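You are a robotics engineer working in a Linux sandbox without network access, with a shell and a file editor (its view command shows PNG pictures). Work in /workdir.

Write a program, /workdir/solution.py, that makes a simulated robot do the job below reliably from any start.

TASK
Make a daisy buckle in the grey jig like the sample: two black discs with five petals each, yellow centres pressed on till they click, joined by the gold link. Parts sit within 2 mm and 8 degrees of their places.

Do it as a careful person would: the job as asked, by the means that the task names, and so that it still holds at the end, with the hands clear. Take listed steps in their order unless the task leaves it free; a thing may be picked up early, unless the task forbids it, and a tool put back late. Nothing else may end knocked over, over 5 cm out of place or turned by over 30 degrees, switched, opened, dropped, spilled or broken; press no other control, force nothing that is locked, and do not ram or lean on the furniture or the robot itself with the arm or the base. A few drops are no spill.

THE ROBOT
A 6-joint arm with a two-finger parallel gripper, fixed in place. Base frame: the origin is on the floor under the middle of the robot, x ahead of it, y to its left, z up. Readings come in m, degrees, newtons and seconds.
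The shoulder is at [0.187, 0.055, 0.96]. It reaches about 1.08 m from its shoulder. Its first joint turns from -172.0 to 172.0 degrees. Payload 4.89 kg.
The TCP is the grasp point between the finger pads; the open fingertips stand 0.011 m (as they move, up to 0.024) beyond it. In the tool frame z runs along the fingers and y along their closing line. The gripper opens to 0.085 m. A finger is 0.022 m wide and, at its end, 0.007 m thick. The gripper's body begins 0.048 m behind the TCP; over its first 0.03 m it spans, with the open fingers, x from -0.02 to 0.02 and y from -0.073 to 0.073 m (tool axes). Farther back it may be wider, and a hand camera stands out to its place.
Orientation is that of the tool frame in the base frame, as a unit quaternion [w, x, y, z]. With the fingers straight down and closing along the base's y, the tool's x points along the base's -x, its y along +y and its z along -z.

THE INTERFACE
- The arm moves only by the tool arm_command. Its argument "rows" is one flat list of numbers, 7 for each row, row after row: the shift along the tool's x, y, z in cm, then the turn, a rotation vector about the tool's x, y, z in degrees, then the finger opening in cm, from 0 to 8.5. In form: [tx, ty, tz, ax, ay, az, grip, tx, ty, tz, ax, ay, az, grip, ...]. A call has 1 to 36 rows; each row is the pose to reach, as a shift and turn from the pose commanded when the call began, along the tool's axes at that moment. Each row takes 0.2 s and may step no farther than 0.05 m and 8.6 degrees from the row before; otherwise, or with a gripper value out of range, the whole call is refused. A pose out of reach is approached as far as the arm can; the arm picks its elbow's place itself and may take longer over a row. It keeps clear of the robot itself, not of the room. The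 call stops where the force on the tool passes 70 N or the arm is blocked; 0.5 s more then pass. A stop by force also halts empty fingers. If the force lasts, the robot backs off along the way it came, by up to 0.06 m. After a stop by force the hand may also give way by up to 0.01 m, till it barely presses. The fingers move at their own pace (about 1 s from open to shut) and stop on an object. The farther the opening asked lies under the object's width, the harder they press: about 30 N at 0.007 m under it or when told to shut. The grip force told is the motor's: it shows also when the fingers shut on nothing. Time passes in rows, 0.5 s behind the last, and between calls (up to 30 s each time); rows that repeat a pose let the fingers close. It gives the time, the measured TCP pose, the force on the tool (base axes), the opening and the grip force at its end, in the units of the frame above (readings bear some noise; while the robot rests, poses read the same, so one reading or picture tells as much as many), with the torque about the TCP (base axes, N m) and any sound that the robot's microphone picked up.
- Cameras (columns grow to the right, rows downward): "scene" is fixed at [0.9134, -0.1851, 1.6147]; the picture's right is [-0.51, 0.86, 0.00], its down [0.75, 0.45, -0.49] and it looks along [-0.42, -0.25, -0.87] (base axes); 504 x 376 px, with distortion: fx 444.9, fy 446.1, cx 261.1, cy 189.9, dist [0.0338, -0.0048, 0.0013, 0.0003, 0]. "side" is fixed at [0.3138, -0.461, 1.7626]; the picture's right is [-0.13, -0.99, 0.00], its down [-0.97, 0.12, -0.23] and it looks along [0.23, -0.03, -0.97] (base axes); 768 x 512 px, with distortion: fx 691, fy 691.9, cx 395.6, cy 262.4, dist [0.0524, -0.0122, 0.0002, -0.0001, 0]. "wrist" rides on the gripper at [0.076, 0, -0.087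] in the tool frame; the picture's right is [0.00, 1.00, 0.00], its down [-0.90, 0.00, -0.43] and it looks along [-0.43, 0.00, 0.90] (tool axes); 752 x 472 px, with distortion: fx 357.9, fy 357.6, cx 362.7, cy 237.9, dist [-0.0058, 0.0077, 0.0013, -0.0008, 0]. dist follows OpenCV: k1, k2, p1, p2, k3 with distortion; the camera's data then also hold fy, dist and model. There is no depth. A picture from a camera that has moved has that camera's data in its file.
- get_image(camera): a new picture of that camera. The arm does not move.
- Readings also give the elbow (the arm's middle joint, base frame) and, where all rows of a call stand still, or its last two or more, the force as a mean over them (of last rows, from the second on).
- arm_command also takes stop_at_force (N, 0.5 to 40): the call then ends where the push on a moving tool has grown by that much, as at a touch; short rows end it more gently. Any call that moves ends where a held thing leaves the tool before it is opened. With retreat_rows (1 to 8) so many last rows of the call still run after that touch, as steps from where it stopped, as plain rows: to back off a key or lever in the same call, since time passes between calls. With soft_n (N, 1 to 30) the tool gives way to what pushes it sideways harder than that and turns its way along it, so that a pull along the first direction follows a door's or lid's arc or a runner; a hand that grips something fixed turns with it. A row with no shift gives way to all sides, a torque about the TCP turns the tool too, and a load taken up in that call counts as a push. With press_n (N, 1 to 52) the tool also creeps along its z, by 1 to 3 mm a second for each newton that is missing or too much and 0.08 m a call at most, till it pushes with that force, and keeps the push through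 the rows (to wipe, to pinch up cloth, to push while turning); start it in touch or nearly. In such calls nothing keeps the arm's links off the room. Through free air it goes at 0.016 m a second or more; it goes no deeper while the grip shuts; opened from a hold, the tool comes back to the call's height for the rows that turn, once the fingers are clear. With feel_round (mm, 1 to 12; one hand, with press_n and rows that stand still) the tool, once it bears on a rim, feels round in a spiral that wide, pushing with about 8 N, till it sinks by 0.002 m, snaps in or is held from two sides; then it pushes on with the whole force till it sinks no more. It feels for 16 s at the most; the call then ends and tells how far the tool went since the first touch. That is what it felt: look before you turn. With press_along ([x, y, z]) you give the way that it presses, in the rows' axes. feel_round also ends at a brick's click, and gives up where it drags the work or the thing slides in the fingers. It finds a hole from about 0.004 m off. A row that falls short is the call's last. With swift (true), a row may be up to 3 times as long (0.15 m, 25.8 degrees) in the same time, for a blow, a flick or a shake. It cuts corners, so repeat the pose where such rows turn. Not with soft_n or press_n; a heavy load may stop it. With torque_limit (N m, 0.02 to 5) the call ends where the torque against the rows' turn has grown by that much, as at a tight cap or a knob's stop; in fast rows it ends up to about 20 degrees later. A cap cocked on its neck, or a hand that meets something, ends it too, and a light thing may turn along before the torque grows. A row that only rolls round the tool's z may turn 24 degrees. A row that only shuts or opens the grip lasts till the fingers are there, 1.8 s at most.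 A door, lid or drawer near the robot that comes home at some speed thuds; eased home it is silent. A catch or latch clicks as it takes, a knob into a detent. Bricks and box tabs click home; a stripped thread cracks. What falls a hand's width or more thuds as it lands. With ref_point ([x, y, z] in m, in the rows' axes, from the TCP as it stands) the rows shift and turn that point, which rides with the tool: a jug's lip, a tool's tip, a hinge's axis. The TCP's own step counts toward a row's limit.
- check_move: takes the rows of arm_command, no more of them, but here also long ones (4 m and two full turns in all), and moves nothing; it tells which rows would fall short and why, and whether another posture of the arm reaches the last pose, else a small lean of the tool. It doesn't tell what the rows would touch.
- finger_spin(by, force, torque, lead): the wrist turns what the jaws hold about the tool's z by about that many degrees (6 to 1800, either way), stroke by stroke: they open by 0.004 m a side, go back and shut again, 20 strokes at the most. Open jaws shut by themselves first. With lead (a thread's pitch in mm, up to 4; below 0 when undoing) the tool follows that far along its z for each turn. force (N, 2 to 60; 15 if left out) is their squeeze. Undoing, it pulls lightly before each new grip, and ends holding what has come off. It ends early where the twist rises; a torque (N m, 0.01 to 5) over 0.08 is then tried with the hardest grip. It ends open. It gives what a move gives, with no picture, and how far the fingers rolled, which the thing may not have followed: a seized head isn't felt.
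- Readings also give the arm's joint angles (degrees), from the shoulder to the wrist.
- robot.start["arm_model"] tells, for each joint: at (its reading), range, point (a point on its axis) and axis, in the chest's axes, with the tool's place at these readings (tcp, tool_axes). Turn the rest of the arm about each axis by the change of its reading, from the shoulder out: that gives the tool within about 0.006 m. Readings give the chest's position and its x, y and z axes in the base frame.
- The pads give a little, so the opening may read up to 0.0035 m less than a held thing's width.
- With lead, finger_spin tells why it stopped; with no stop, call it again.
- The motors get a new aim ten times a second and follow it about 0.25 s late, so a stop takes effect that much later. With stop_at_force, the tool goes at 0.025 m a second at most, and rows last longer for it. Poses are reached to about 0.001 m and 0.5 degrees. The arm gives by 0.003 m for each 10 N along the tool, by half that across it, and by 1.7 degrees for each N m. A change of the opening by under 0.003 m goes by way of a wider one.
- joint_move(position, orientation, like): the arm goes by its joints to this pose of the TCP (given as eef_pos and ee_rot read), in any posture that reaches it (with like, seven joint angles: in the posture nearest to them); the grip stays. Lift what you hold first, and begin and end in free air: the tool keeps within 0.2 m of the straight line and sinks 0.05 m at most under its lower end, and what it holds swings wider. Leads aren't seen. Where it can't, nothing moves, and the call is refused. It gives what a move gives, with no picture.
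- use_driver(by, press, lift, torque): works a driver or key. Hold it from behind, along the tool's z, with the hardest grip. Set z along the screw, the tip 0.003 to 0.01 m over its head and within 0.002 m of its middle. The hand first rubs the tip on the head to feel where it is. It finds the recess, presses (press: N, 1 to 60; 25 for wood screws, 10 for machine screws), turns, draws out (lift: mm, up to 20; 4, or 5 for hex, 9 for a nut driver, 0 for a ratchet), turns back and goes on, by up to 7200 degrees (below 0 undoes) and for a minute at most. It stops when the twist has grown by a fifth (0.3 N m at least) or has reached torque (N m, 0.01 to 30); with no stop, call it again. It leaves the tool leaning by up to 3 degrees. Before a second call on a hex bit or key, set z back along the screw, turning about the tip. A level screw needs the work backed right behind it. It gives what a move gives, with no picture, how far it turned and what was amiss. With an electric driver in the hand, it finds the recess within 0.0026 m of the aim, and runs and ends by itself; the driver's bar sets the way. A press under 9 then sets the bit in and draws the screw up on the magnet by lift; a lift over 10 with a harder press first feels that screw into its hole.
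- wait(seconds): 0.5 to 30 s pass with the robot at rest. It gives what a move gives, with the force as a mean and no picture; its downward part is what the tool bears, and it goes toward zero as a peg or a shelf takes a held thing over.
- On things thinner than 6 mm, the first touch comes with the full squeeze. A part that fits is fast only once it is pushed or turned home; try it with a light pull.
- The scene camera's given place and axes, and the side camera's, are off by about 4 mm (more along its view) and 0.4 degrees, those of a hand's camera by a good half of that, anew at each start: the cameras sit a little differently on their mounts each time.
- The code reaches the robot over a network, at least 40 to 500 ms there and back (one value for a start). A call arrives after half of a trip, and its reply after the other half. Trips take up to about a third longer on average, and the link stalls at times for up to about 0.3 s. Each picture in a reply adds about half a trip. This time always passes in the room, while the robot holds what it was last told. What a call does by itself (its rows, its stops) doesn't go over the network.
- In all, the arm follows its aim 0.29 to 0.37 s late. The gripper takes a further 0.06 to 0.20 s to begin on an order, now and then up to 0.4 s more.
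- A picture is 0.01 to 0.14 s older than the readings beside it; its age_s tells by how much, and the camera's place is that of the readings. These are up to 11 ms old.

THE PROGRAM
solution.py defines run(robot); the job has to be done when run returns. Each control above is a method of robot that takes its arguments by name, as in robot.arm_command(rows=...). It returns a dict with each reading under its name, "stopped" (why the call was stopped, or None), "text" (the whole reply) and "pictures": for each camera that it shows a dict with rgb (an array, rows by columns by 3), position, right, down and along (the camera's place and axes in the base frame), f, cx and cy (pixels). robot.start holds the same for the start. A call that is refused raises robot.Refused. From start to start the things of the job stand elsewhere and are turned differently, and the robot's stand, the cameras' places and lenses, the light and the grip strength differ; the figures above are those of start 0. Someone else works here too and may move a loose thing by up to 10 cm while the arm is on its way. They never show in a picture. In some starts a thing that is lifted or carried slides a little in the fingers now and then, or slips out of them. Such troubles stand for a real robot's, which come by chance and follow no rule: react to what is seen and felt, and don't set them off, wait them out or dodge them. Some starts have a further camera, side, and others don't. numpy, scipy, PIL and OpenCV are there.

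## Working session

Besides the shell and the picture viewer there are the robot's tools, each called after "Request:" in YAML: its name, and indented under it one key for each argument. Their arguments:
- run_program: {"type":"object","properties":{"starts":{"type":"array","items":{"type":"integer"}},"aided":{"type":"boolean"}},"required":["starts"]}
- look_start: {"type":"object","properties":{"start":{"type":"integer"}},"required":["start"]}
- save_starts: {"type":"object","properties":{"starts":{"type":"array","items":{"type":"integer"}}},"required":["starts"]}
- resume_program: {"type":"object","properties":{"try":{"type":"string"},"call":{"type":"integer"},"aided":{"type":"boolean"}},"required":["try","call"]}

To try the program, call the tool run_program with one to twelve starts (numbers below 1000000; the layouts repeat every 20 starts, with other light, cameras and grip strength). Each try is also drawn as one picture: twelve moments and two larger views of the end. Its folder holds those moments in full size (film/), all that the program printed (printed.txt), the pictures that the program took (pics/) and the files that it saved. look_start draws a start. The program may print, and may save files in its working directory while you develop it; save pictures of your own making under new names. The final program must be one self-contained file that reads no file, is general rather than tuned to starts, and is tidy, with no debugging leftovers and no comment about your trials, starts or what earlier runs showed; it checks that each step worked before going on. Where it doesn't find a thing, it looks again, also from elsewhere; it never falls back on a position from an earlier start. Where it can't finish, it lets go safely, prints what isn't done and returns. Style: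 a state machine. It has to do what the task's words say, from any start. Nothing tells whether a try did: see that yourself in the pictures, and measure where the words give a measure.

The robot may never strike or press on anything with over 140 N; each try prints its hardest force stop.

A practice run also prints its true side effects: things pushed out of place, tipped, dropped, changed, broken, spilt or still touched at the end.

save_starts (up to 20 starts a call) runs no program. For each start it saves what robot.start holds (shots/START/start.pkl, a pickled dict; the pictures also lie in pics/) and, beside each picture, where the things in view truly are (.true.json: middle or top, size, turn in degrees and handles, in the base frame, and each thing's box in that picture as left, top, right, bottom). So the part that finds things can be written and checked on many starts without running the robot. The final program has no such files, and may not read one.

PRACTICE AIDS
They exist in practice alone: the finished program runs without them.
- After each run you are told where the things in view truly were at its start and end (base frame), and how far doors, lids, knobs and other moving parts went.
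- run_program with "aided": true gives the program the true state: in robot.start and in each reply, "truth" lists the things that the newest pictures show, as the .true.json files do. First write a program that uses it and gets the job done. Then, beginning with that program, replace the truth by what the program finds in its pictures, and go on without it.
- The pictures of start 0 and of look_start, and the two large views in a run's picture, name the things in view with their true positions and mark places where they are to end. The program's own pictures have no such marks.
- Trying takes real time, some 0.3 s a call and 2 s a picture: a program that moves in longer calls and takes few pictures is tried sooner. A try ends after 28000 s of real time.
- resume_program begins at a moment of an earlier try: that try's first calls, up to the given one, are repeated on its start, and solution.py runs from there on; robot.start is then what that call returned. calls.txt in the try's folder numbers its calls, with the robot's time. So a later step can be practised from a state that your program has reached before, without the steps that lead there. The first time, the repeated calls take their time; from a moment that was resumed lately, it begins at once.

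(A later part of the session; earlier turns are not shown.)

```bash
cd /workdir; cat src/p2_view.py src/p3_parts.py
```

```text
# ---------------------------------------------------------------- pictures

class View:
    """A picture with its camera's model."""

    def __init__(self, picture, mount=None, opening=None):
        self.rgb = np.asarray(picture["rgb"], np.float32)
        u, _, vt = np.linalg.svd(np.array([picture["right"], picture["down"], picture["along"]]).T)
        self.given = Pose(1000 * np.array(picture["position"]), u @ vt)
        self.focal = np.array([picture["f"], picture.get("fy", picture["f"])])
        self.middle = np.array([picture["cx"], picture["cy"]])
        self.dist = np.array(picture.get("dist", np.zeros(5)), float)
        self.correct(np.zeros(6) if mount is None else mount)
        self.clear = np.zeros(self.rgb.shape[:2], np.uint8)
        self.clear[3:-3, 3:-3] = 1
        if opening is not None:
            self.hide_fingers(opening)

    def correct(self, mount):
        """Apply the camera's offset on its mount: a shift and a rotation vector."""
        self.camera = self.given @ Pose(np.array(mount[:3]), turn(mount[3:]))

    def hide_fingers(self, opening):
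        down = np.cross(CAMERA_ALONG, [0, 1, 0])
        on_tool = Pose(CAMERA_AT, np.array([[0, 1, 0], down, CAMERA_ALONG]).T)
        tool = self.given @ on_tool.inverse()
        inner, tip = opening / 2, finger_reach(opening)
        pad = [(x, y, z) for x in (-11.3, 11.3) for y in (inner - 0.3, inner + 7.8) for z in (tip + 0.3, tip - 38)]
        link = [(x, y, z) for x in (-9, 9) for y, z in ((inner, tip - 9), (inner + 13, tip - 11),
                                                        (inner, tip - 40), (inner + 19, tip - 36))]
        knuckle = [(x, y, z) for x in (-18, 18) for y, z in ((inner - 1, tip - 34), (inner + 29, tip - 40),
                                                             (inner - 1, -60), (inner + 50, -60))]
        palm = [(x, y, z) for x in (-20, 20) for y in (0, 30) for z in (-48, -65)]
        for block in (pad, link, knuckle, palm):
            for side in (-1, 1):
                corners = self.project(tool(np.array(block) * [1, side, 1]))
                cv2.fillConvexPoly(self.clear, cv2.convexHull(np.round(corners).astype(np.int32)), 0)

    def project(self, points):
        q = (np.asarray(points, float) - self.camera.p) @ self.camera.R
        depth = np.maximum(q[..., 2], 1.0)
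        x, y = np.clip(q[..., 0] / depth, -3, 3), np.clip(q[..., 1] / depth, -3, 3)
        k1, k2, p1, p2, k3 = self.dist
        r2 = x * x + y * y
        r2c = np.minimum(r2, 2.0)
        gain = 1 + r2c * (k1 + r2c * (k2 + r2c * k3))
        return self.middle + self.focal * np.stack([x * gain + 2 * p1 * x * y + p2 * (r2 + 2 * x * x),
                                                    y * gain + 2 * p2 * x * y + p1 * (r2 + 2 * y * y)], -1)

    def locate(self, pixel, z):
        """The point at that height which shows at the pixel."""
        matrix = np.array([[self.focal[0], 0, self.middle[0]], [0, self.focal[1], self.middle[1]], [0, 0, 1]])
        x, y = cv2.undistortPoints(np.reshape(pixel, (1, 1, 2)).astype(float), matrix, self.dist)[0, 0]
        ray = self.camera.R @ [x, y, 1]
        return self.camera.p + ray * (z - self.camera.p[2]) / ray[2]

    def sample(self, pixels):
        """The colours at an array (rows, columns, 2) of pixel places."""
        colours = cv2.remap(self.rgb, pixels.astype(np.float32), None, cv2.INTER_CUBIC,
                            borderMode=cv2.BORDER_REPLICATE)
        return np.maximum(colours, 0) + 6

    def colours(self, points):
        return self.sample(self.project(points)[None])[0]

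    def faces(self, point, normal):
        return unit(self.camera.p - point) @ normal > 0.45

    def sees(self, pixels):
        x, y = np.moveaxis(np.round(pixels).astype(int), -1, 0)
        return self.clear[np.clip(y, 0, self.clear.shape[0] - 1), np.clip(x, 0, self.clear.shape[1] - 1)] > 0


def warmth(colours):
    """Log ratio of red to blue: grey lies about 0.5 under the wood's, yellow as much above it."""
    return np.log(colours[..., 0] / colours[..., 2])


# ---------------------------------------------------------------- edge models

class Drawing:
    """Level edges of a thing, as points with the direction in which the thing ends there."""

    def __init__(self, *curves):
        self.points = np.vstack([points for points, _ in curves])
        self.outward = np.vstack([outward for _, outward in curves])

    def edges(self, pose, view):
        pixels = view.project(pose(self.points))
        along = view.project(pose(self.points + 0.1 * np.cross(UP, self.outward))) - pixels
        return self.points, unit(along)[:, ::-1] * [-1, 1]


class Solid:
    """A convex thing, whose edges in a picture are its silhouette and the drawing on its top."""

    def __init__(self, corners, drawing=None):
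        self.corners, self.drawing = np.array(corners, float), drawing

    def silhouette(self, pose, view, count):
        pixels = view.project(pose(self.corners)).astype(np.float32)
        ring = cv2.convexHull(pixels, returnPoints=False)[:, 0]
        ring = np.r_[ring, ring[0]]
        sides = np.diff(pixels[ring], axis=0)
        ends = np.r_[0, np.cumsum(np.linalg.norm(sides, axis=1))]
        places = (np.arange(count) + 0.5) * ends[-1] / count
        points = np.stack([np.interp(places, ends, self.corners[ring, k]) for k in range(3)], 1)
        return points, unit(sides[np.searchsorted(ends, places) - 1])[:, ::-1] * [1, -1]

    def edges(self, pose, view, count=48):
        edges = [self.silhouette(pose, view, count)]
        if self.drawing and view.faces(pose.p, pose.R[:, 2]):
            edges.append(self.drawing.edges(pose, view))
        return [np.vstack(column) for column in zip(*edges)]

    def resting(self, point, R, floor):
        """The pose over the point in which the thing touches the floor."""
        return Pose(at_height(point, floor - (self.corners @ R[2]).min()), R)


def unit(vectors):
    return vectors / np.maximum(np.linalg.norm(vectors, axis=-1, keepdims=True), 1e-9)


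def arc(middle, radius, z, start=0.0, end=360.0, count=24):
    outward = np.array([heading(a) for a in start + (np.arange(count) + 0.5) * (end - start) / count])
    return at_height(middle, z) + radius * outward, outward


def lines(corners, z, pitch, closed=True):
    """Edges along a polygon whose corners run counter-clockwise."""
    corners = np.array([at_height(corner, z) for corner in corners])
    points, outward = [], []
    for a, b in zip(corners if closed else corners[:-1], np.roll(corners, -1, 0)):
        count = max(1, int(np.linalg.norm(b - a) / pitch))
        points += [a + (b - a) * (k + 0.5) / count for k in range(count)]
        outward += [unit(np.cross(b - a, UP))] * count
    return np.array(points), np.array(outward)


def rectangle(half_x, half_y):
    return [(half_x, half_y), (-half_x, half_y), (-half_x, -half_y), (half_x, -half_y)]


def find_edges(view, pixels, normals, reach, channels):
    """For each expected edge: how many pixels along its normal the edge lies, and its contrast."""
    steps = np.arange(-reach - 1.5, reach + 1.6, 0.5)
    across = pixels[:, None] + steps[:, None] * normals[:, None]
    along = normals[:, None, ::-1] * [1, -1]
    profile = sum(view.sample(across + k * along) for k in (-1, 0, 1))
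    slope = np.linalg.norm((profile[:, 4:] - profile[:, :-4]) * channels / profile.mean(1, keepdims=True), axis=2)
    steps = steps[3:-3]
    before, peak, after = slope[:, :-2], slope[:, 1:-1], slope[:, 2:]
    merit = np.where((peak >= before) & (peak >= after), peak, 0) / (1 + (steps / reach) ** 2)
    best = np.arange(len(pixels)), merit.argmax(1)
    before, peak, after = before[best], peak[best], after[best]
    offsets = steps[best[1]] + 0.25 * np.clip((after - before) / (2 * peak - before - after + 1e-6), -1, 1)
    return offsets, peak * (merit[best] > 0)


@dataclass
class Fit:
    pose: Pose
    score: float     # the share of the visible edges that the pictures bear out
    seen: float      # the share of the edges that was visible
    mount: np.ndarray = None


LEVEL = (20, 20, 0, 0, 0, 20)


def fit(model, pose, views, freedom=LEVEL, reaches=(4, 2, 1.5), channels=(1, 1, 1), mount=None):
    """Bring the model's edges onto those in the pictures.

    freedom tells how far the pose may shift along and turn about the base's axes,
    and channels how much red, green and blue count for an edge.
    With mount, the camera's offset on its mount is fitted too."""
    spread = np.array(freedom, float) if mount is None else np.r_[freedom, 3, 3, 3, 0.4, 0.4, 0.4]
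    free = np.flatnonzero(spread)
    start = pose

    def apply(values):
        change = np.zeros(12)
        change[free] = values
        if mount is not None:
            for view in views:
                view.correct(mount + change[6:])
        return Pose(start.p + change[:3], turn(change[3:6]) @ start.R), change[6:]

    def observe(reach):
        found = []
        for view in views:
            points, normals = model.edges(pose, view)
            pixels = view.project(pose(points))
            offsets, contrast = find_edges(view, pixels, normals, reach, channels)
            visible = view.sees(pixels + 2 * normals) & view.sees(pixels - 2 * normals)
            found.append((view, points, normals, ((pixels * normals).sum(1) + offsets), visible,
                          visible * np.minimum(contrast / 0.15, 1)))
        return found

    def misfit(values):
        trial, _ = apply(values)
        return np.concatenate([(view.project(trial(points)) * normals).sum(1) - place
                               for view, points, normals, place, _, _ in found])

    values = np.zeros(len(free))
    for reach in reaches:
        found = observe(reach)
        trust = np.concatenate([entry[5] for entry in found])
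        error = misfit(values)
        jacobian = np.array([(misfit(values + 0.01 * e) - error) / 0.01 for e in np.eye(len(free))]).T
        step = np.zeros(len(free))
        for scale in np.geomspace(reach, 0.4, 6):
            weighted = jacobian.T * trust / (1 + ((error + jacobian @ step) / scale) ** 2)
            step = -np.linalg.solve(weighted @ jacobian + np.diag(spread[free] ** -2.0),
                                    weighted @ error + values / spread[free] ** 2)
        values = values + step
        pose, change = apply(values)
    found = observe(2)
    trust, visible = (np.concatenate([entry[k] for entry in found]) for k in (5, 4))
    error = misfit(values)
    swell = np.clip(np.median(error[visible]), -0.5, 0.5) if visible.any() else 0
    score = (trust / (1 + ((error - swell) / 0.7) ** 2)).sum() / max(visible.sum(), 1)
    return Fit(pose, float(score), float(visible.mean()), None if mount is None else mount + change)


# ---------------------------------------------------------------- the parts

def stack(*layers):
    """Corners of a solid from (outline, z) layers."""
    return np.vstack([np.c_[np.asarray(outline)[:, :2], np.full(len(outline), z)] for outline, z in layers])


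def circle(radius):
    return arc((0, 0), radius, 0, count=36)[0]


def hole(middle, radius, z):
    points, outward = arc(middle, radius, z, count=16)
    return points, -outward


class DiscShape(Solid):
    """A disc and its tab, which points along x."""

    def __init__(self, lowest=-4.0):
        super().__init__(stack((circle(29), lowest), (circle(29), 4.0)),
                         Drawing(lines([(30.5, -7), (40, -7), (40, 7), (30.5, 7)], 0.4, 1.5, closed=False)))

    def silhouette(self, pose, view, count):
        points, normals = super().silhouette(pose, view, 3 * count // 2)
        rim = (points[:, 0] < 0) | (abs(points[:, 1]) > 8.5)
        return points[rim], normals[rim]


def petal_shape(lowest=-5.0):
    half = np.array([(-8.8, 1.5), (-5, 3.6), (-0.3, 5.3), (4, 5.9), (7.4, 4.5), (9.2, 1.8)])
    outline = 0.99 * np.vstack([half * [1, -1], half[::-1]])
    return Solid(stack((outline, lowest), (outline, 3.2), (0.65 * outline, 4.9)))


@dataclass(eq=False)
class Kind:
    """A kind of part. Its frame sits half its height up; a petal's x points to its round end."""
    name: str
    shape: Solid
    height: float
    radius: float
    tint: tuple      # weights of log red, green and blue under which it outshines its surroundings
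    rests: dict      # the ways in which it may lie, each with its orientations
    tips: float      # how high over its foot the fingertips have to stay for it to be seated
    entry: float     # how high over its seat it rests if it misses the recess or the pin
    plain: float     # the match of its outline above which it surely stands level
    channels: tuple = (1, 1, 1)     # how much red, green and blue count for its outline


UPRIGHT, FLIPPED = [np.eye(3)], [rot("x", 180)]
BLACK, WHITE, YELLOW = (-1, 0, 0), (0, 0, 1), (0.7, 0.3, -1)
LEAST_CONTRAST = {BLACK: 0.8, WHITE: 0.13, YELLOW: 0.5}

DISC = Kind("disc", DiscShape(), 8.0, 29.0, BLACK, {"upright": UPRIGHT}, 4.2, 3.0, 0.7)
PETAL = Kind("petal", petal_shape(), 10.0, 9.0, WHITE,
             {"upright": UPRIGHT, "flipped": FLIPPED,
              "side": [rot("y", -20) @ rot("x", roll) for roll in (90, -90)]}, 3.5, 2.5, 0.85)
CENTRE = Kind("centre", Solid(stack((circle(6.4), -6), (circle(6.4), 3.3), (circle(4.2), 5.9))), 12.0, 6.5, YELLOW,
              {"upright": UPRIGHT, "flipped": FLIPPED, "side": [rot("y", 90)]}, 6.0, 5.0, 0.6, (0.7, 0.7, 1.4))
LINK = Kind("link", Solid(stack((rectangle(12.9, 6.4), -4.5), (rectangle(12.9, 6.4), 4.3)),
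                          Drawing(hole((8, 0), 3, 4.3), hole((-8, 0), 3, 4.3))), 9.0, 13.0, YELLOW,
            {"upright": UPRIGHT, "side": [rot("x", 90)]}, 2.0, 8.0, 0.62)
KINDS = DISC, PETAL, CENTRE, LINK

JIG_HALF = (85.0, 42.0)
JIG_TOP = 11.0
POCKET_AT = 43.0
JIG_EDGES = Drawing(lines(rectangle(*JIG_HALF), JIG_TOP, 5),
                    arc((POCKET_AT, 0), 29.7, JIG_TOP, -160, 160), arc((-POCKET_AT, 0), 29.7, JIG_TOP, 20, 340))
JIG_STUDS = np.array([(0, 32, JIG_TOP), (0, -32, JIG_TOP)])
TILE_HALF = (100.0, 82.5)
TILE_TOP = 6.0
TILE_EDGES = Drawing(lines(rectangle(*TILE_HALF), TILE_TOP, 6))

# The discs' places in the jig's frame, and the other parts' places in the frame of their disc.
POCKETS = [Pose.level((POCKET_AT, 0, 12), 180), Pose.level((-POCKET_AT, 0, 12), 0)]
RECESSES = [Pose.level(17.1 * heading(angle) + 7.2 * UP, angle) for angle in (180, 108, -108, 36, -36)]
ON_CENTRE_PIN = Pose.level(11.2 * UP, 0)
ON_TAB_PIN = np.array([35.0, 0.0, 5.2])
SUNK_SHAPES = {DISC: DiscShape(lowest=-1.0), PETAL: petal_shape(lowest=-3.0)}


# ---------------------------------------------------------------- finding things

@dataclass(eq=False)
class Part:
    kind: Kind
    pose: Pose
    lie: str = "upright"
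    score: float = 0.0
    sure: bool = False      # whether its kind is known from a close look


def hole_evidence(view, pose, middle):
    inside, around = (view.colours(pose(circle(radius) + middle))[:, 0].mean() for radius in (1.2, 4.6))
    return float(np.clip((np.log(around / inside) - 0.25) / 0.15, -1, 1))


def mark_evidence(view, part):
    """From -1 to 1: whether a petal's groove or another part's holes show where the pose has them."""
    pose = part.pose
    if part.kind is PETAL and view.faces(pose.p, pose.R[:, 2]):
        across = np.arange(-3, 3.1, 0.5)
        grid = np.array([(x, y, 4.3) for y in across for x in range(-3, 7)])
        profile = np.log(view.colours(pose(grid)).sum(1)).reshape(len(across), -1).mean(1)
        depth = ((profile[:-8] + profile[8:]) / 2 - profile[4:-4]).max()
        return float(np.clip((depth - 0.016) / 0.012, -1, 1))
    if part.kind is CENTRE and view.faces(pose.p, -pose.R[:, 2]):
        return hole_evidence(view, pose, (0, 0, -6))
    if part.kind is LINK and view.faces(pose.p, pose.R[:, 2]):
        return min(hole_evidence(view, pose, (x, 0, 4.3)) for x in (-8, 8))
    return 0.0


def match_outline(view, kind, point, floor, within, lies, yaw_step):
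    """For each way of lying, the pose near the point whose outline best matches the picture."""
    middle = np.round(view.project(at_height(point, floor + kind.height / 2)))
    scale = view.focal[0] / np.linalg.norm(view.camera.p - at_height(point, floor))
    slack = int(np.ceil(within * scale))
    half = slack + int(2.2 * (kind.radius + 4) * scale)
    grid = middle + np.stack(np.meshgrid(*[np.arange(-half, half + 1)] * 2), -1)
    tint = cv2.GaussianBlur(np.log(view.sample(grid)) @ np.float32(kind.tint), (0, 0), 1.0)
    slope_y, slope_x = np.gradient(tint) * view.sees(grid)
    shifts = np.stack(np.meshgrid(*[np.arange(-slack, slack + 1, 1 + slack // 16)] * 2), -1).reshape(-1, 2)

    def match(lie, R):
        pose = kind.shape.resting(point, R, floor)
        points, normals = kind.shape.edges(pose, view, 28)
        pixels = np.round(view.project(pose(points)) - middle).astype(int) + half
        x, y = np.moveaxis(np.clip(pixels + shifts[:, None], 0, 2 * half), -1, 0)
        fall = -(slope_x[y, x] * normals[:, 0] + slope_y[y, x] * normals[:, 1])
        scores = (fall / (abs(fall) + 0.04)).mean(1)
        place = view.locate(view.project(pose.p) + shifts[scores.argmax()], pose.p[2])
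        return Part(kind, Pose(place, R), lie, float(scores.max()))

    return [max((match(lie, rot("z", yaw) @ R) for yaw in range(0, 360, yaw_step)), key=lambda part: part.score)
            for lie in lies for R in kind.rests[lie]]


def identify(views, tint, point, floor):
    """The part of this tint near the point, and the way it lies, that best explains the pictures."""
    guesses = []
    for kind in KINDS:
        if kind.tint == tint:
            guesses += match_outline(views[0], kind, point, floor(point), 13, kind.rests, 6 if kind is DISC else 15)
    guesses += [Part(guess.kind, Pose(guess.pose.p, rot("z", 180) @ guess.pose.R), "side")
                for guess in guesses if guess.lie == "side"]
    parts = []
    for guess in guesses:
        shape, pose = guess.kind.shape, guess.pose
        height = shape.resting(pose.p, pose.R, floor(pose.p)).p[2]
        pose = Pose(views[0].locate(views[0].project(pose.p), height), pose.R)
        found = fit(shape, pose, views, reaches=(4, 3, 2, 1.5), channels=guess.kind.channels)
        parts.append(Part(guess.kind, found.pose, guess.lie, found.score * min(1, found.seen / 0.6)))
    return max(parts, key=lambda part: part.score + 0.3 * np.clip(sum(mark_evidence(v, part) for v in views), -1, 1))


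def wood_colour(view, points):
    """The colour of the table top, which most of the points have to lie on."""
    pixels = view.project(points)
    colours = view.sample(pixels)[view.sees(pixels)]
    if len(colours) < 50:
        return np.ones(3, np.float32)
    colours = colours[colours[:, 0] > 0.5 * np.percentile(colours[:, 0], 90)]
    warm = warmth(colours)
    return np.median(colours[abs(warm - np.sort(warm)[int(0.65 * len(warm))]) < 0.08], axis=0)


def has_colour(colours, tint):
    """Which of the colours, taken relative to the wood's, are of the tint."""
    if tint == BLACK:
        return colours[..., 0] < 0.5
    if tint == YELLOW:
        return (warmth(colours) > 0.2) & (colours[..., 0] > 0.35)
    return (warmth(colours) < -0.15) & (colours[..., 2] > 0.75)


class Plan:
    """A level grid on the table, on which pictures are laid over one another."""

    def __init__(self, middle, half, cell):
        self.cell = cell
        x, y = np.meshgrid(*[np.arange(-h, h + cell / 2, cell) for h in half])
        self.grid = at_height(middle, TABLE) + np.stack([x, y, 0 * x], -1)

    def cells(self, points):
        """Row and column indices of the cells nearest to the points."""
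        index = np.round((np.asarray(points) - self.grid[0, 0]) / self.cell).astype(int)
        return np.clip(index[..., 1], 0, len(self.grid) - 1), np.clip(index[..., 0], 0, self.grid.shape[1] - 1)

    def layers(self, views, height, feature):
        """A feature of the colours, which are taken relative to the wood's: one masked layer a picture."""
        layers = []
        for view in views:
            pixels = view.project(self.grid + height * UP)
            colours = view.sample(pixels) / wood_colour(view, self.grid[::3, ::3])
            layers.append(np.ma.array(feature(colours), mask=~view.sees(pixels)))
        return np.ma.stack(layers)

    def blur(self, image, size):
        return cv2.GaussianBlur(np.float32(image), (0, 0), size / self.cell)

    def find_slab(self, views, half, top):
        """The pose of the grey rectangle of this size, and how clearly it shows."""
        grey = self.layers(views, top, lambda c: warmth(c) < -0.2).mean(0).filled(0)
        grey *= self.layers(views, top, lambda c: c[..., 0] > 0.35).mean(0).filled(0)
        size = int((np.hypot(*half) + 15) / self.cell)
        x, y = np.meshgrid(*[self.cell * np.arange(-size, size + 1)] * 2)
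        best = None, 0.0
        for yaw in range(0, 180, 3):
            c, s, _ = heading(yaw)
            outside = np.maximum(abs(c * x + s * y) - half[0], abs(c * y - s * x) - half[1])
            inner, ring = outside < 0, (outside > 3) & (outside < 12)
            match = cv2.filter2D(np.float32(grey), -1, np.float32(inner / inner.sum() - ring / ring.sum()))
            _, peak, _, (i, j) = cv2.minMaxLoc(match)
            if peak > best[1]:
                best = Pose.level(self.grid[j, i], yaw), peak
        return best

    def spots(self, views, tint, height):
        """Where a patch of the tint and of about a part's size is bounded on all sides."""
        radii = np.arange(*((22, 34) if tint == BLACK else (4.5, 13)), self.cell) / self.cell
        size = int(radii[-1]) + 1

        def enclosure(colours):
            slope_y, slope_x = np.gradient(self.blur(np.log(colours) @ np.float32(tint), 1.0), self.cell)
            falls = []
            for x, y, _ in map(heading, range(0, 360, 20)):
                spoke = np.zeros((2 * size + 1,) * 2, np.uint8)
                spoke[np.round(size + y * radii).astype(int), np.round(size + x * radii).astype(int)] = 1
                falls.append(np.maximum(cv2.dilate(np.float32(-x * slope_x - y * slope_y), spoke), 0))
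            weakest = np.sort(falls, axis=0)[:12]
            return self.blur((weakest / (weakest + 0.03)).mean(0), 1.5)

        strength = np.float32(self.layers(views, height, enclosure).max(0).filled(0))
        peaks = (strength == cv2.dilate(strength, np.ones((2 * size + 1,) * 2, np.uint8))) & (strength > 0.55)
        return self.grid[peaks][np.argsort(-strength[peaks])][:40]


def glimpse(views, tint, spot, floor):
    """What the nearest of some pictures from afar suggests to lie at the spot."""
    kinds = [kind for kind in KINDS if kind.tint == tint]
    around = at_height(spot, floor + 5) + 1.2 * circle(kinds[-1].radius)[::3]
    view = min(views, key=lambda view: spacing(view.camera.p, spot) - 1000 * view.sees(view.project(around)).mean())
    return max((match_outline(view, kind, spot, floor, 9, ["upright"], 20)[0] for kind in kinds),
               key=lambda part: part.score + 0.3 * mark_evidence(view, part))
```

```bash
cd /workdir; cat src/p4_place.py
```

```text
# ---------------------------------------------------------------- the workplace

SUPPLIES_FROM = 80.0     # jars, a glass and other supplies stand this far behind the jig's middle
SAMPLE_FROM = -215.0     # the sample stands on its easel this far to the right of it


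@dataclass(eq=False)
class Seat:
    """A part's place in the buckle."""
    kind: Kind
    on: list             # the seats of the discs that bear it
    local: Pose = None
    found: Pose = None   # where the part was last seen sitting
    filled: bool = False
    clicked: bool = False


class Workplace:
    """What is known of the table: jig, tile, seats, loose parts and the clutter round them."""

    def __init__(self, jig, tile):
        self.jig = jig
        self.slabs = [(jig, JIG_HALF, JIG_TOP)] + ([(tile, TILE_HALF, TILE_TOP)] if tile else [])
        self.discs = [Seat(DISC, [], pocket) for pocket in POCKETS]
        self.seats = (self.discs + [Seat(PETAL, [disc], recess) for disc in self.discs for recess in RECESSES]
                      + [Seat(CENTRE, [disc], ON_CENTRE_PIN) for disc in self.discs] + [Seat(LINK, self.discs)])
        self.loose = []
        self.plan = Plan(jig.p + (0, 80, 0), (280, 520), 4.0)
        self.heights = np.full(self.plan.grid.shape[:2], 130.0, np.float32)
        self.ceilings = []
        # The glass and the brown card cannot be told from the table, so whole zones are kept clear.
        x, y, _ = np.moveaxis(self.plan.grid - jig.p, -1, 0)
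        self.zones = TABLE + np.select([x > SUPPLIES_FROM, (x > -135) & (y < SAMPLE_FROM)], [105, 85], 0)

    def seat_pose(self, seat):
        if seat.kind is DISC:
            return self.jig @ seat.local
        if seat.kind is LINK:
            a, b = (disc.found(ON_TAB_PIN) for disc in seat.on)
            return Pose.level((a + b) / 2, bearing(b - a))
        return seat.on[0].found @ seat.local

    def seated(self):
        return [Part(seat.kind, seat.found) for seat in self.seats if seat.filled]

    def on_jig(self, points, margin=0.0):
        return np.all(abs(self.jig.inverse()(points)[..., :2]) < np.add(JIG_HALF, margin), axis=-1)

    def floor(self, points, margin=0.0):
        """The height of the table, the tile, the jig or a seated disc under the points."""
        points = np.asarray(points)
        heights = np.full(points.shape[:-1], TABLE)
        for pose, half, top in self.slabs:
            inside = np.all(abs(pose.inverse()(points)[..., :2]) < np.add(half, margin), axis=-1)
            heights = np.where(inside, TABLE + top, heights)
        for disc in self.discs:
            if disc.filled:
                inside = np.linalg.norm((points - disc.found.p)[..., :2], axis=-1) < DISC.radius + margin
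                heights = np.where(inside, disc.found.p[2] + 4.3, heights)
        return heights

    def wood(self, view):
        points = self.plan.grid[::2, ::2]
        return wood_colour(view, points[self.floor(points, 12) == TABLE][None])

    def shows(self, view, part):
        """Whether the picture has the part's colour where its top should be, and not round it."""
        kind, middle = part.kind, part.pose.p
        top = view.colours(middle + circle({DISC: 17, CENTRE: 4.4}.get(kind, 2.5)) + 0.4 * kind.height * UP)
        around = view.colours(middle + circle(kind.radius + 6))
        contrast = np.median(np.log(top) @ kind.tint) - np.median(np.log(around) @ kind.tint)
        coloured = has_colour(top / self.wood(view), kind.tint).mean()
        return contrast > LEAST_CONTRAST[kind.tint] and coloured > (0.85 if kind is DISC else 0.6)

    def among_supplies(self, point):
        return point[0] > self.jig.p[0] + SUPPLIES_FROM + 15

    def in_work_area(self, part):
        """The sample and the spare clay shapes lie outside this area, and the jig's studs are no parts."""
        x, y, _ = part.pose.p - self.jig.p
        stud = min(spacing(part.pose.p, stud) for stud in self.jig(JIG_STUDS)) < 8 and part.score < 0.6
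        return -215 < x < 185 and (-400 if part.kind is DISC or x < -135 else SAMPLE_FROM) < y < 530 and not stud

    def search(self, views, plan, height):
        """The things that look like parts in these pictures."""
        parts = []
        for tint in (BLACK, WHITE, YELLOW):
            for spot in plan.spots(views, tint, height):
                part = glimpse(views, tint, spot, self.floor(spot))
                if part.score > (0.5 if self.on_jig(spot) else 0.35) and self.in_work_area(part):
                    votes = [self.shows(view, part) for view in views
                             if view.sees(view.project(part.pose.p + circle(0.8 * part.kind.radius))).all()]
                    if sum(votes) > (0.6 if self.among_supplies(spot) else 0.3) * len(votes):
                        parts.append(part)
        parts.sort(key=lambda part: -part.score)
        return [part for i, part in enumerate(parts) if not any(same_thing(part, other) for other in parts[:i])]

    def carve(self, view):
        """Lower the bound on the clutter's height wherever the picture sees through to the bare table."""
        colours = (cv2.GaussianBlur(view.rgb, (0, 0), 1.5) + 6) / self.wood(view)
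        red, green, blue = np.moveaxis(np.log(colours), -1, 0)
        bare = np.uint8((abs(red - blue) < 0.2) & (abs(green - (red + blue) / 2) < 0.07) & (abs(red + 0.2) < 0.6))
        for pose, half, top in self.slabs:
            outline = rectangle(half[0] + 2, half[1] + 2)
            corners = view.project(pose(stack((outline, 0), (outline, top))))
            cv2.fillConvexPoly(bare, cv2.convexHull(np.round(corners).astype(np.int32)), 1)
        bare = cv2.morphologyEx(bare, cv2.MORPH_OPEN, np.ones((7, 7), np.uint8)) & view.clear
        for z in range(0, 130, 10):
            free = cv2.remap(bare, np.float32(view.project(self.plan.grid + z * UP)), None, cv2.INTER_NEAREST) > 0
            self.heights[free] = np.minimum(self.heights[free], z)

    def map_clutter(self):
        """Turn the carved heights into ceilings that keep the hand off by several margins."""
        table = np.zeros(self.heights.shape, np.uint8)
        cv2.fillConvexPoly(table, cv2.convexHull(cv2.findNonZero(np.uint8(self.heights == 0))), 1)
        heights = self.heights * cv2.erode(table, disk(3), borderValue=0)
        for part in self.loose + self.seated():
            if part.sure or not self.among_supplies(part.pose.p):
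                heights[np.linalg.norm((self.plan.grid - part.pose.p)[..., :2], axis=-1) < part.kind.radius + 12] = 0
        heights = cv2.morphologyEx(heights, cv2.MORPH_OPEN, disk(1))
        self.ceilings = [(weight, TABLE + cv2.dilate(heights, disk(cells))) for weight, cells in
                         ((1.0, 1), (0.15, 4), (0.02, 10))]
        self.ceilings += [(0.03, self.zones), (0.15, cv2.erode(np.float32(self.zones), disk(6)))]

    def clutter_cost(self, points):
        cells = self.plan.cells(points)
        return sum(weight * np.clip((ceiling[cells] - points[:, 2]) / 10, 0, 1).sum()
                   for weight, ceiling in self.ceilings)

    def is_clear(self, points):
        return np.all(points[:, 2] > self.zones[self.plan.cells(points)]) and self.clutter_cost(points) < 0.5

    def crowding(self, points, part):
        """How many of the points run into parts other than this one."""
        count = 0
        for others, margin in ((self.loose, 4.0), (self.seated(), 0.3)):
            for other in others:
                if not same_thing(part, other):
                    local = other.pose.inverse()(points) / (abs(other.kind.shape.corners).max(0) + margin)
                    count += np.sum((np.hypot(local[:, 0], local[:, 1]) < 1) & (local[:, 2] < 1))
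        return count

    def free_spots(self, part):
        """Points of the bare table, before the jig and the tile, with room round them for the part and the fingers."""
        points = self.plan.grid
        taken = (self.heights > 0) | (self.floor(points) > TABLE)
        for other in [part] + self.loose:
            near = np.linalg.norm((points - other.pose.p)[..., :2], axis=-1) < other.kind.radius + 12
            taken = taken & ~near if other is part else taken | near
        room = self.plan.cell * cv2.distanceTransform(np.uint8(~taken), cv2.DIST_L2, 5)
        x, y, _ = np.moveaxis(points - self.jig.p, -1, 0)
        room = np.where((x < 20) & (y > -140) & (y < 440), room, 0)[::4, ::4]
        return points[::4, ::4][room >= min(part.kind.radius + 40, 0.8 * room.max())]


def disk(radius):
    return cv2.getStructuringElement(cv2.MORPH_ELLIPSE, (2 * radius + 1,) * 2)


def same_thing(a, b):
    return a.kind.tint == b.kind.tint and spacing(a.pose.p, b.pose.p) < max(a.kind.radius, b.kind.radius) + 2


# ---------------------------------------------------------------- planning grasps

@dataclass
class Grasp:
    part: Part
    hand: Pose       # the tool as it takes hold
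    held: Pose       # the part in the tool's frame
    lean: float
    width: float
    opening: float
    cost: float


@dataclass
class Transfer:
    grasp: Grasp
    target: Pose         # the part as it is let go
    seat: Seat = None    # None where the part is set down on the table

    @property
    def release(self):
        return self.target @ self.grasp.held.inverse()


ROLL = 65.0      # a part that is tipped this far falls on to its next face when it is let go


class Planner:
    """Chooses how to take hold of a part and where to bring it."""

    def __init__(self, arm, place):
        self.arm, self.place = arm, place
        self.random = np.random.default_rng(0)
        self.variety = 0.0      # grows with failures, so that a grasp that failed is not tried over and over

    def workable(self, hand):
        return self.arm.reaches(hand, hand.shifted(25 * UP))

    def grasp(self, part, yaw, lean, ahead, tips, play=10.0):
        """The grasp whose pads' middle lies ahead of the part's along yaw, with the tips that high over its foot."""
        R = hand_down(yaw, lean)
        corners = part.pose(part.kind.shape.corners)
        across = (corners - part.pose.p) @ R[:, 1]
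        width, middle = np.ptp(across), part.pose.p + R[:, 1] * (across.max() + across.min()) / 2
        contact = corners[across > across.max() - 0.3].mean(0) + corners[across < across.min() + 0.3].mean(0)
        hand = Pose(at_height(middle + ahead * heading(yaw), 0) - finger_reach(width) * R[:, 2], R)
        ends = hand(np.vstack([fingertips(width), fingertips(width + play)]))
        lowest = np.maximum(self.place.floor(ends, 1.5) + 0.8, corners[:, 2].min() + tips)
        hand = hand.shifted((lowest - ends[:, 2]).max() * UP)
        end = hand(finger_reach(width) * UP)
        off_middle = (contact / 2 - end) @ heading(yaw)
        bite = part.pose.p[2] + 3.2 - end[2] + off_middle * np.tan(np.radians(lean))
        points = hand(hand_points(width + play))
        cost = (self.place.clutter_cost(points) + 3 * self.place.crowding(points, part) + abs(lean) / 10
                + 2 * max(0, 3 - bite) ** 2 + 5 * max(0, abs(off_middle) - 8) + (10 - play) / 3
                + self.variety * self.random.random())
        held = hand.inverse() @ part.pose
        return Grasp(part, hand, held, lean, width, width + play, cost)

    def seating_grasps(self, part):
        """The grasps with which the fingers fit between the part's neighbours in the buckle."""
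        kind, leans = part.kind, (0, -7, 7, -14, 14)
        if kind is PETAL:
            ways = [(turned, lean, ahead) for turned, ahead in ((0, 7.5), (180, -7.5)) for lean in leans]
        elif kind is LINK:
            ways = [(turned, lean, 0) for turned in (0, 180) for lean in leans]
        elif kind is CENTRE:
            ways = [(turned, 0, 0) for turned in range(0, 360, 30)]
        else:
            ways = [(side + turned, lean, ahead) for side in (0, 180) for turned in (0, 22, -22, 44, -44)
                    for lean, ahead in ((0, 0), (-8, 5), (-15, 7))]
        grasps = [self.grasp(part, part.pose.yaw + turned, lean, ahead, kind.tips) for turned, lean, ahead in ways]
        for grasp in grasps:
            in_view = grasp.held.R[0, 0] * {PETAL: -1, DISC: 1}.get(kind, 0)
            grasp.cost += 0.8 * (in_view < 0)
        return grasps

    def moving_grasps(self, part):
        """Grasps that serve to bring the part to a better place."""
        if part.lie == "side":
            yaws = bearing(part.pose.R[:, 2]) + np.arange(0, 360, 90)
        else:
            yaws = part.pose.yaw + np.arange(0, 360, 90 if part.kind in (PETAL, LINK) else 30)
        if part.kind is DISC:
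            yaws = [yaw for yaw in yaws if abs(heading(yaw) @ part.pose.R[:, 0]) > 0.7]
        grasps = [self.grasp(part, yaw, lean, ahead, 1.5, play) for yaw in yaws for lean in (0, -12, -24)
                  for ahead in (0, 6, -6) for play in (10, 5)]
        for grasp in grasps:
            grasp.cost += 2 * (part.kind is PETAL and grasp.width > 15)
        return grasps

    def rolling_grasps(self, part):
        """Grasps at the pads' front edge, about whose closing line the part can be tipped towards upright."""
        if part.lie == "side":
            yaws = [bearing(-part.pose.R[:, 2])]
        else:
            yaws = part.pose.yaw + (np.arange(0, 360, 30) if part.kind is CENTRE else np.array([90, -90]))
        grasps = [self.grasp(part, yaw, 0, -7, 0.8) for yaw in yaws]
        for grasp in grasps:
            grasp.cost += 10 * (grasp.hand.p[2] - finger_reach(grasp.width) - self.place.floor(part.pose.p) > 1.5)
        return grasps

    def best(self, grasps):
        return next((grasp for grasp in sorted(grasps, key=lambda g: g.cost) if self.workable(grasp.hand)), None)

    def seating(self, part, seats):
        spins = {CENTRE: range(0, 360, 30), LINK: (0, 180)}.get(part.kind, (0,))
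        options = []
        for grasp in self.seating_grasps(part):
            if self.workable(grasp.hand):
                for seat in seats:
                    for spin in spins:
                        transfer = Transfer(grasp, self.place.seat_pose(seat) @ Pose.level(0 * UP, spin), seat)
                        hand = transfer.release
                        cost = (grasp.cost + self.place.clutter_cost(hand(hand_points(grasp.width + 4)))
                                + 0.3 * hand.R[0, 0] + angle_between(hand.R, grasp.hand.R) / 600)
                        options.append((cost, transfer))
        options.sort(key=lambda option: option[0])
        return next((transfer for _, transfer in options if self.workable(transfer.release)), None)

    def setting_down(self, grasp, roll=0.0):
        """Bring the part to a free spot, tipped by roll."""
        corners = np.vstack([grasp.held(grasp.part.kind.shape.corners), fingertips(grasp.width)])
        spots = self.place.free_spots(grasp.part)
        shoulder = self.arm.kinematics.points[0]
        awkward = [spacing(spot, grasp.hand.p) / 100 + abs(spacing(spot, shoulder) - 620) / 60
                   + self.place.clutter_cost(spot + circle(70) + 60 * UP) for spot in spots]
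        options = []
        for i in np.argsort(awkward)[:40]:
            for yaw in range(0, 360, 30):
                R = hand_down(yaw, grasp.lean + roll)
                hand = Pose(at_height(spots[i] - R @ grasp.held.p, TABLE - (corners @ R[2]).min()), R)
                points = hand(hand_points(grasp.opening))
                cost = (awkward[i] + self.place.clutter_cost(points) + 3 * self.place.crowding(points, grasp.part)
                        + 3 * np.sum(points[:, 2] < self.place.floor(points, 5) - 0.1)
                        + (roll > 0) * 5 * max(0, heading(yaw)[0]) + self.random.random())
                options.append((cost, hand))
        options.sort(key=lambda option: option[0])
        return next((Transfer(grasp, hand @ grasp.held) for _, hand in options if self.workable(hand)), None)

    def plan(self, part, seats):
        """Seat the part if it can be done at once; else roll it or bring it to a better place first."""
        transfer = None
        if part.lie == "upright" and seats:
            transfer = self.seating(part, seats)
        elif part.lie in ("side", "flipped"):
            grasp = self.best(self.rolling_grasps(part))
            transfer = grasp and self.setting_down(grasp, ROLL)
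        if transfer is None or transfer.grasp.cost > 7:
            grasp = self.best(self.moving_grasps(part))
            if grasp and (transfer is None or grasp.cost + 5 < transfer.grasp.cost):
                transfer = self.setting_down(grasp) or transfer
        if transfer is None:
            raise Setback(f"a {part.kind.name} lies where the hand cannot take it")
        return transfer
```

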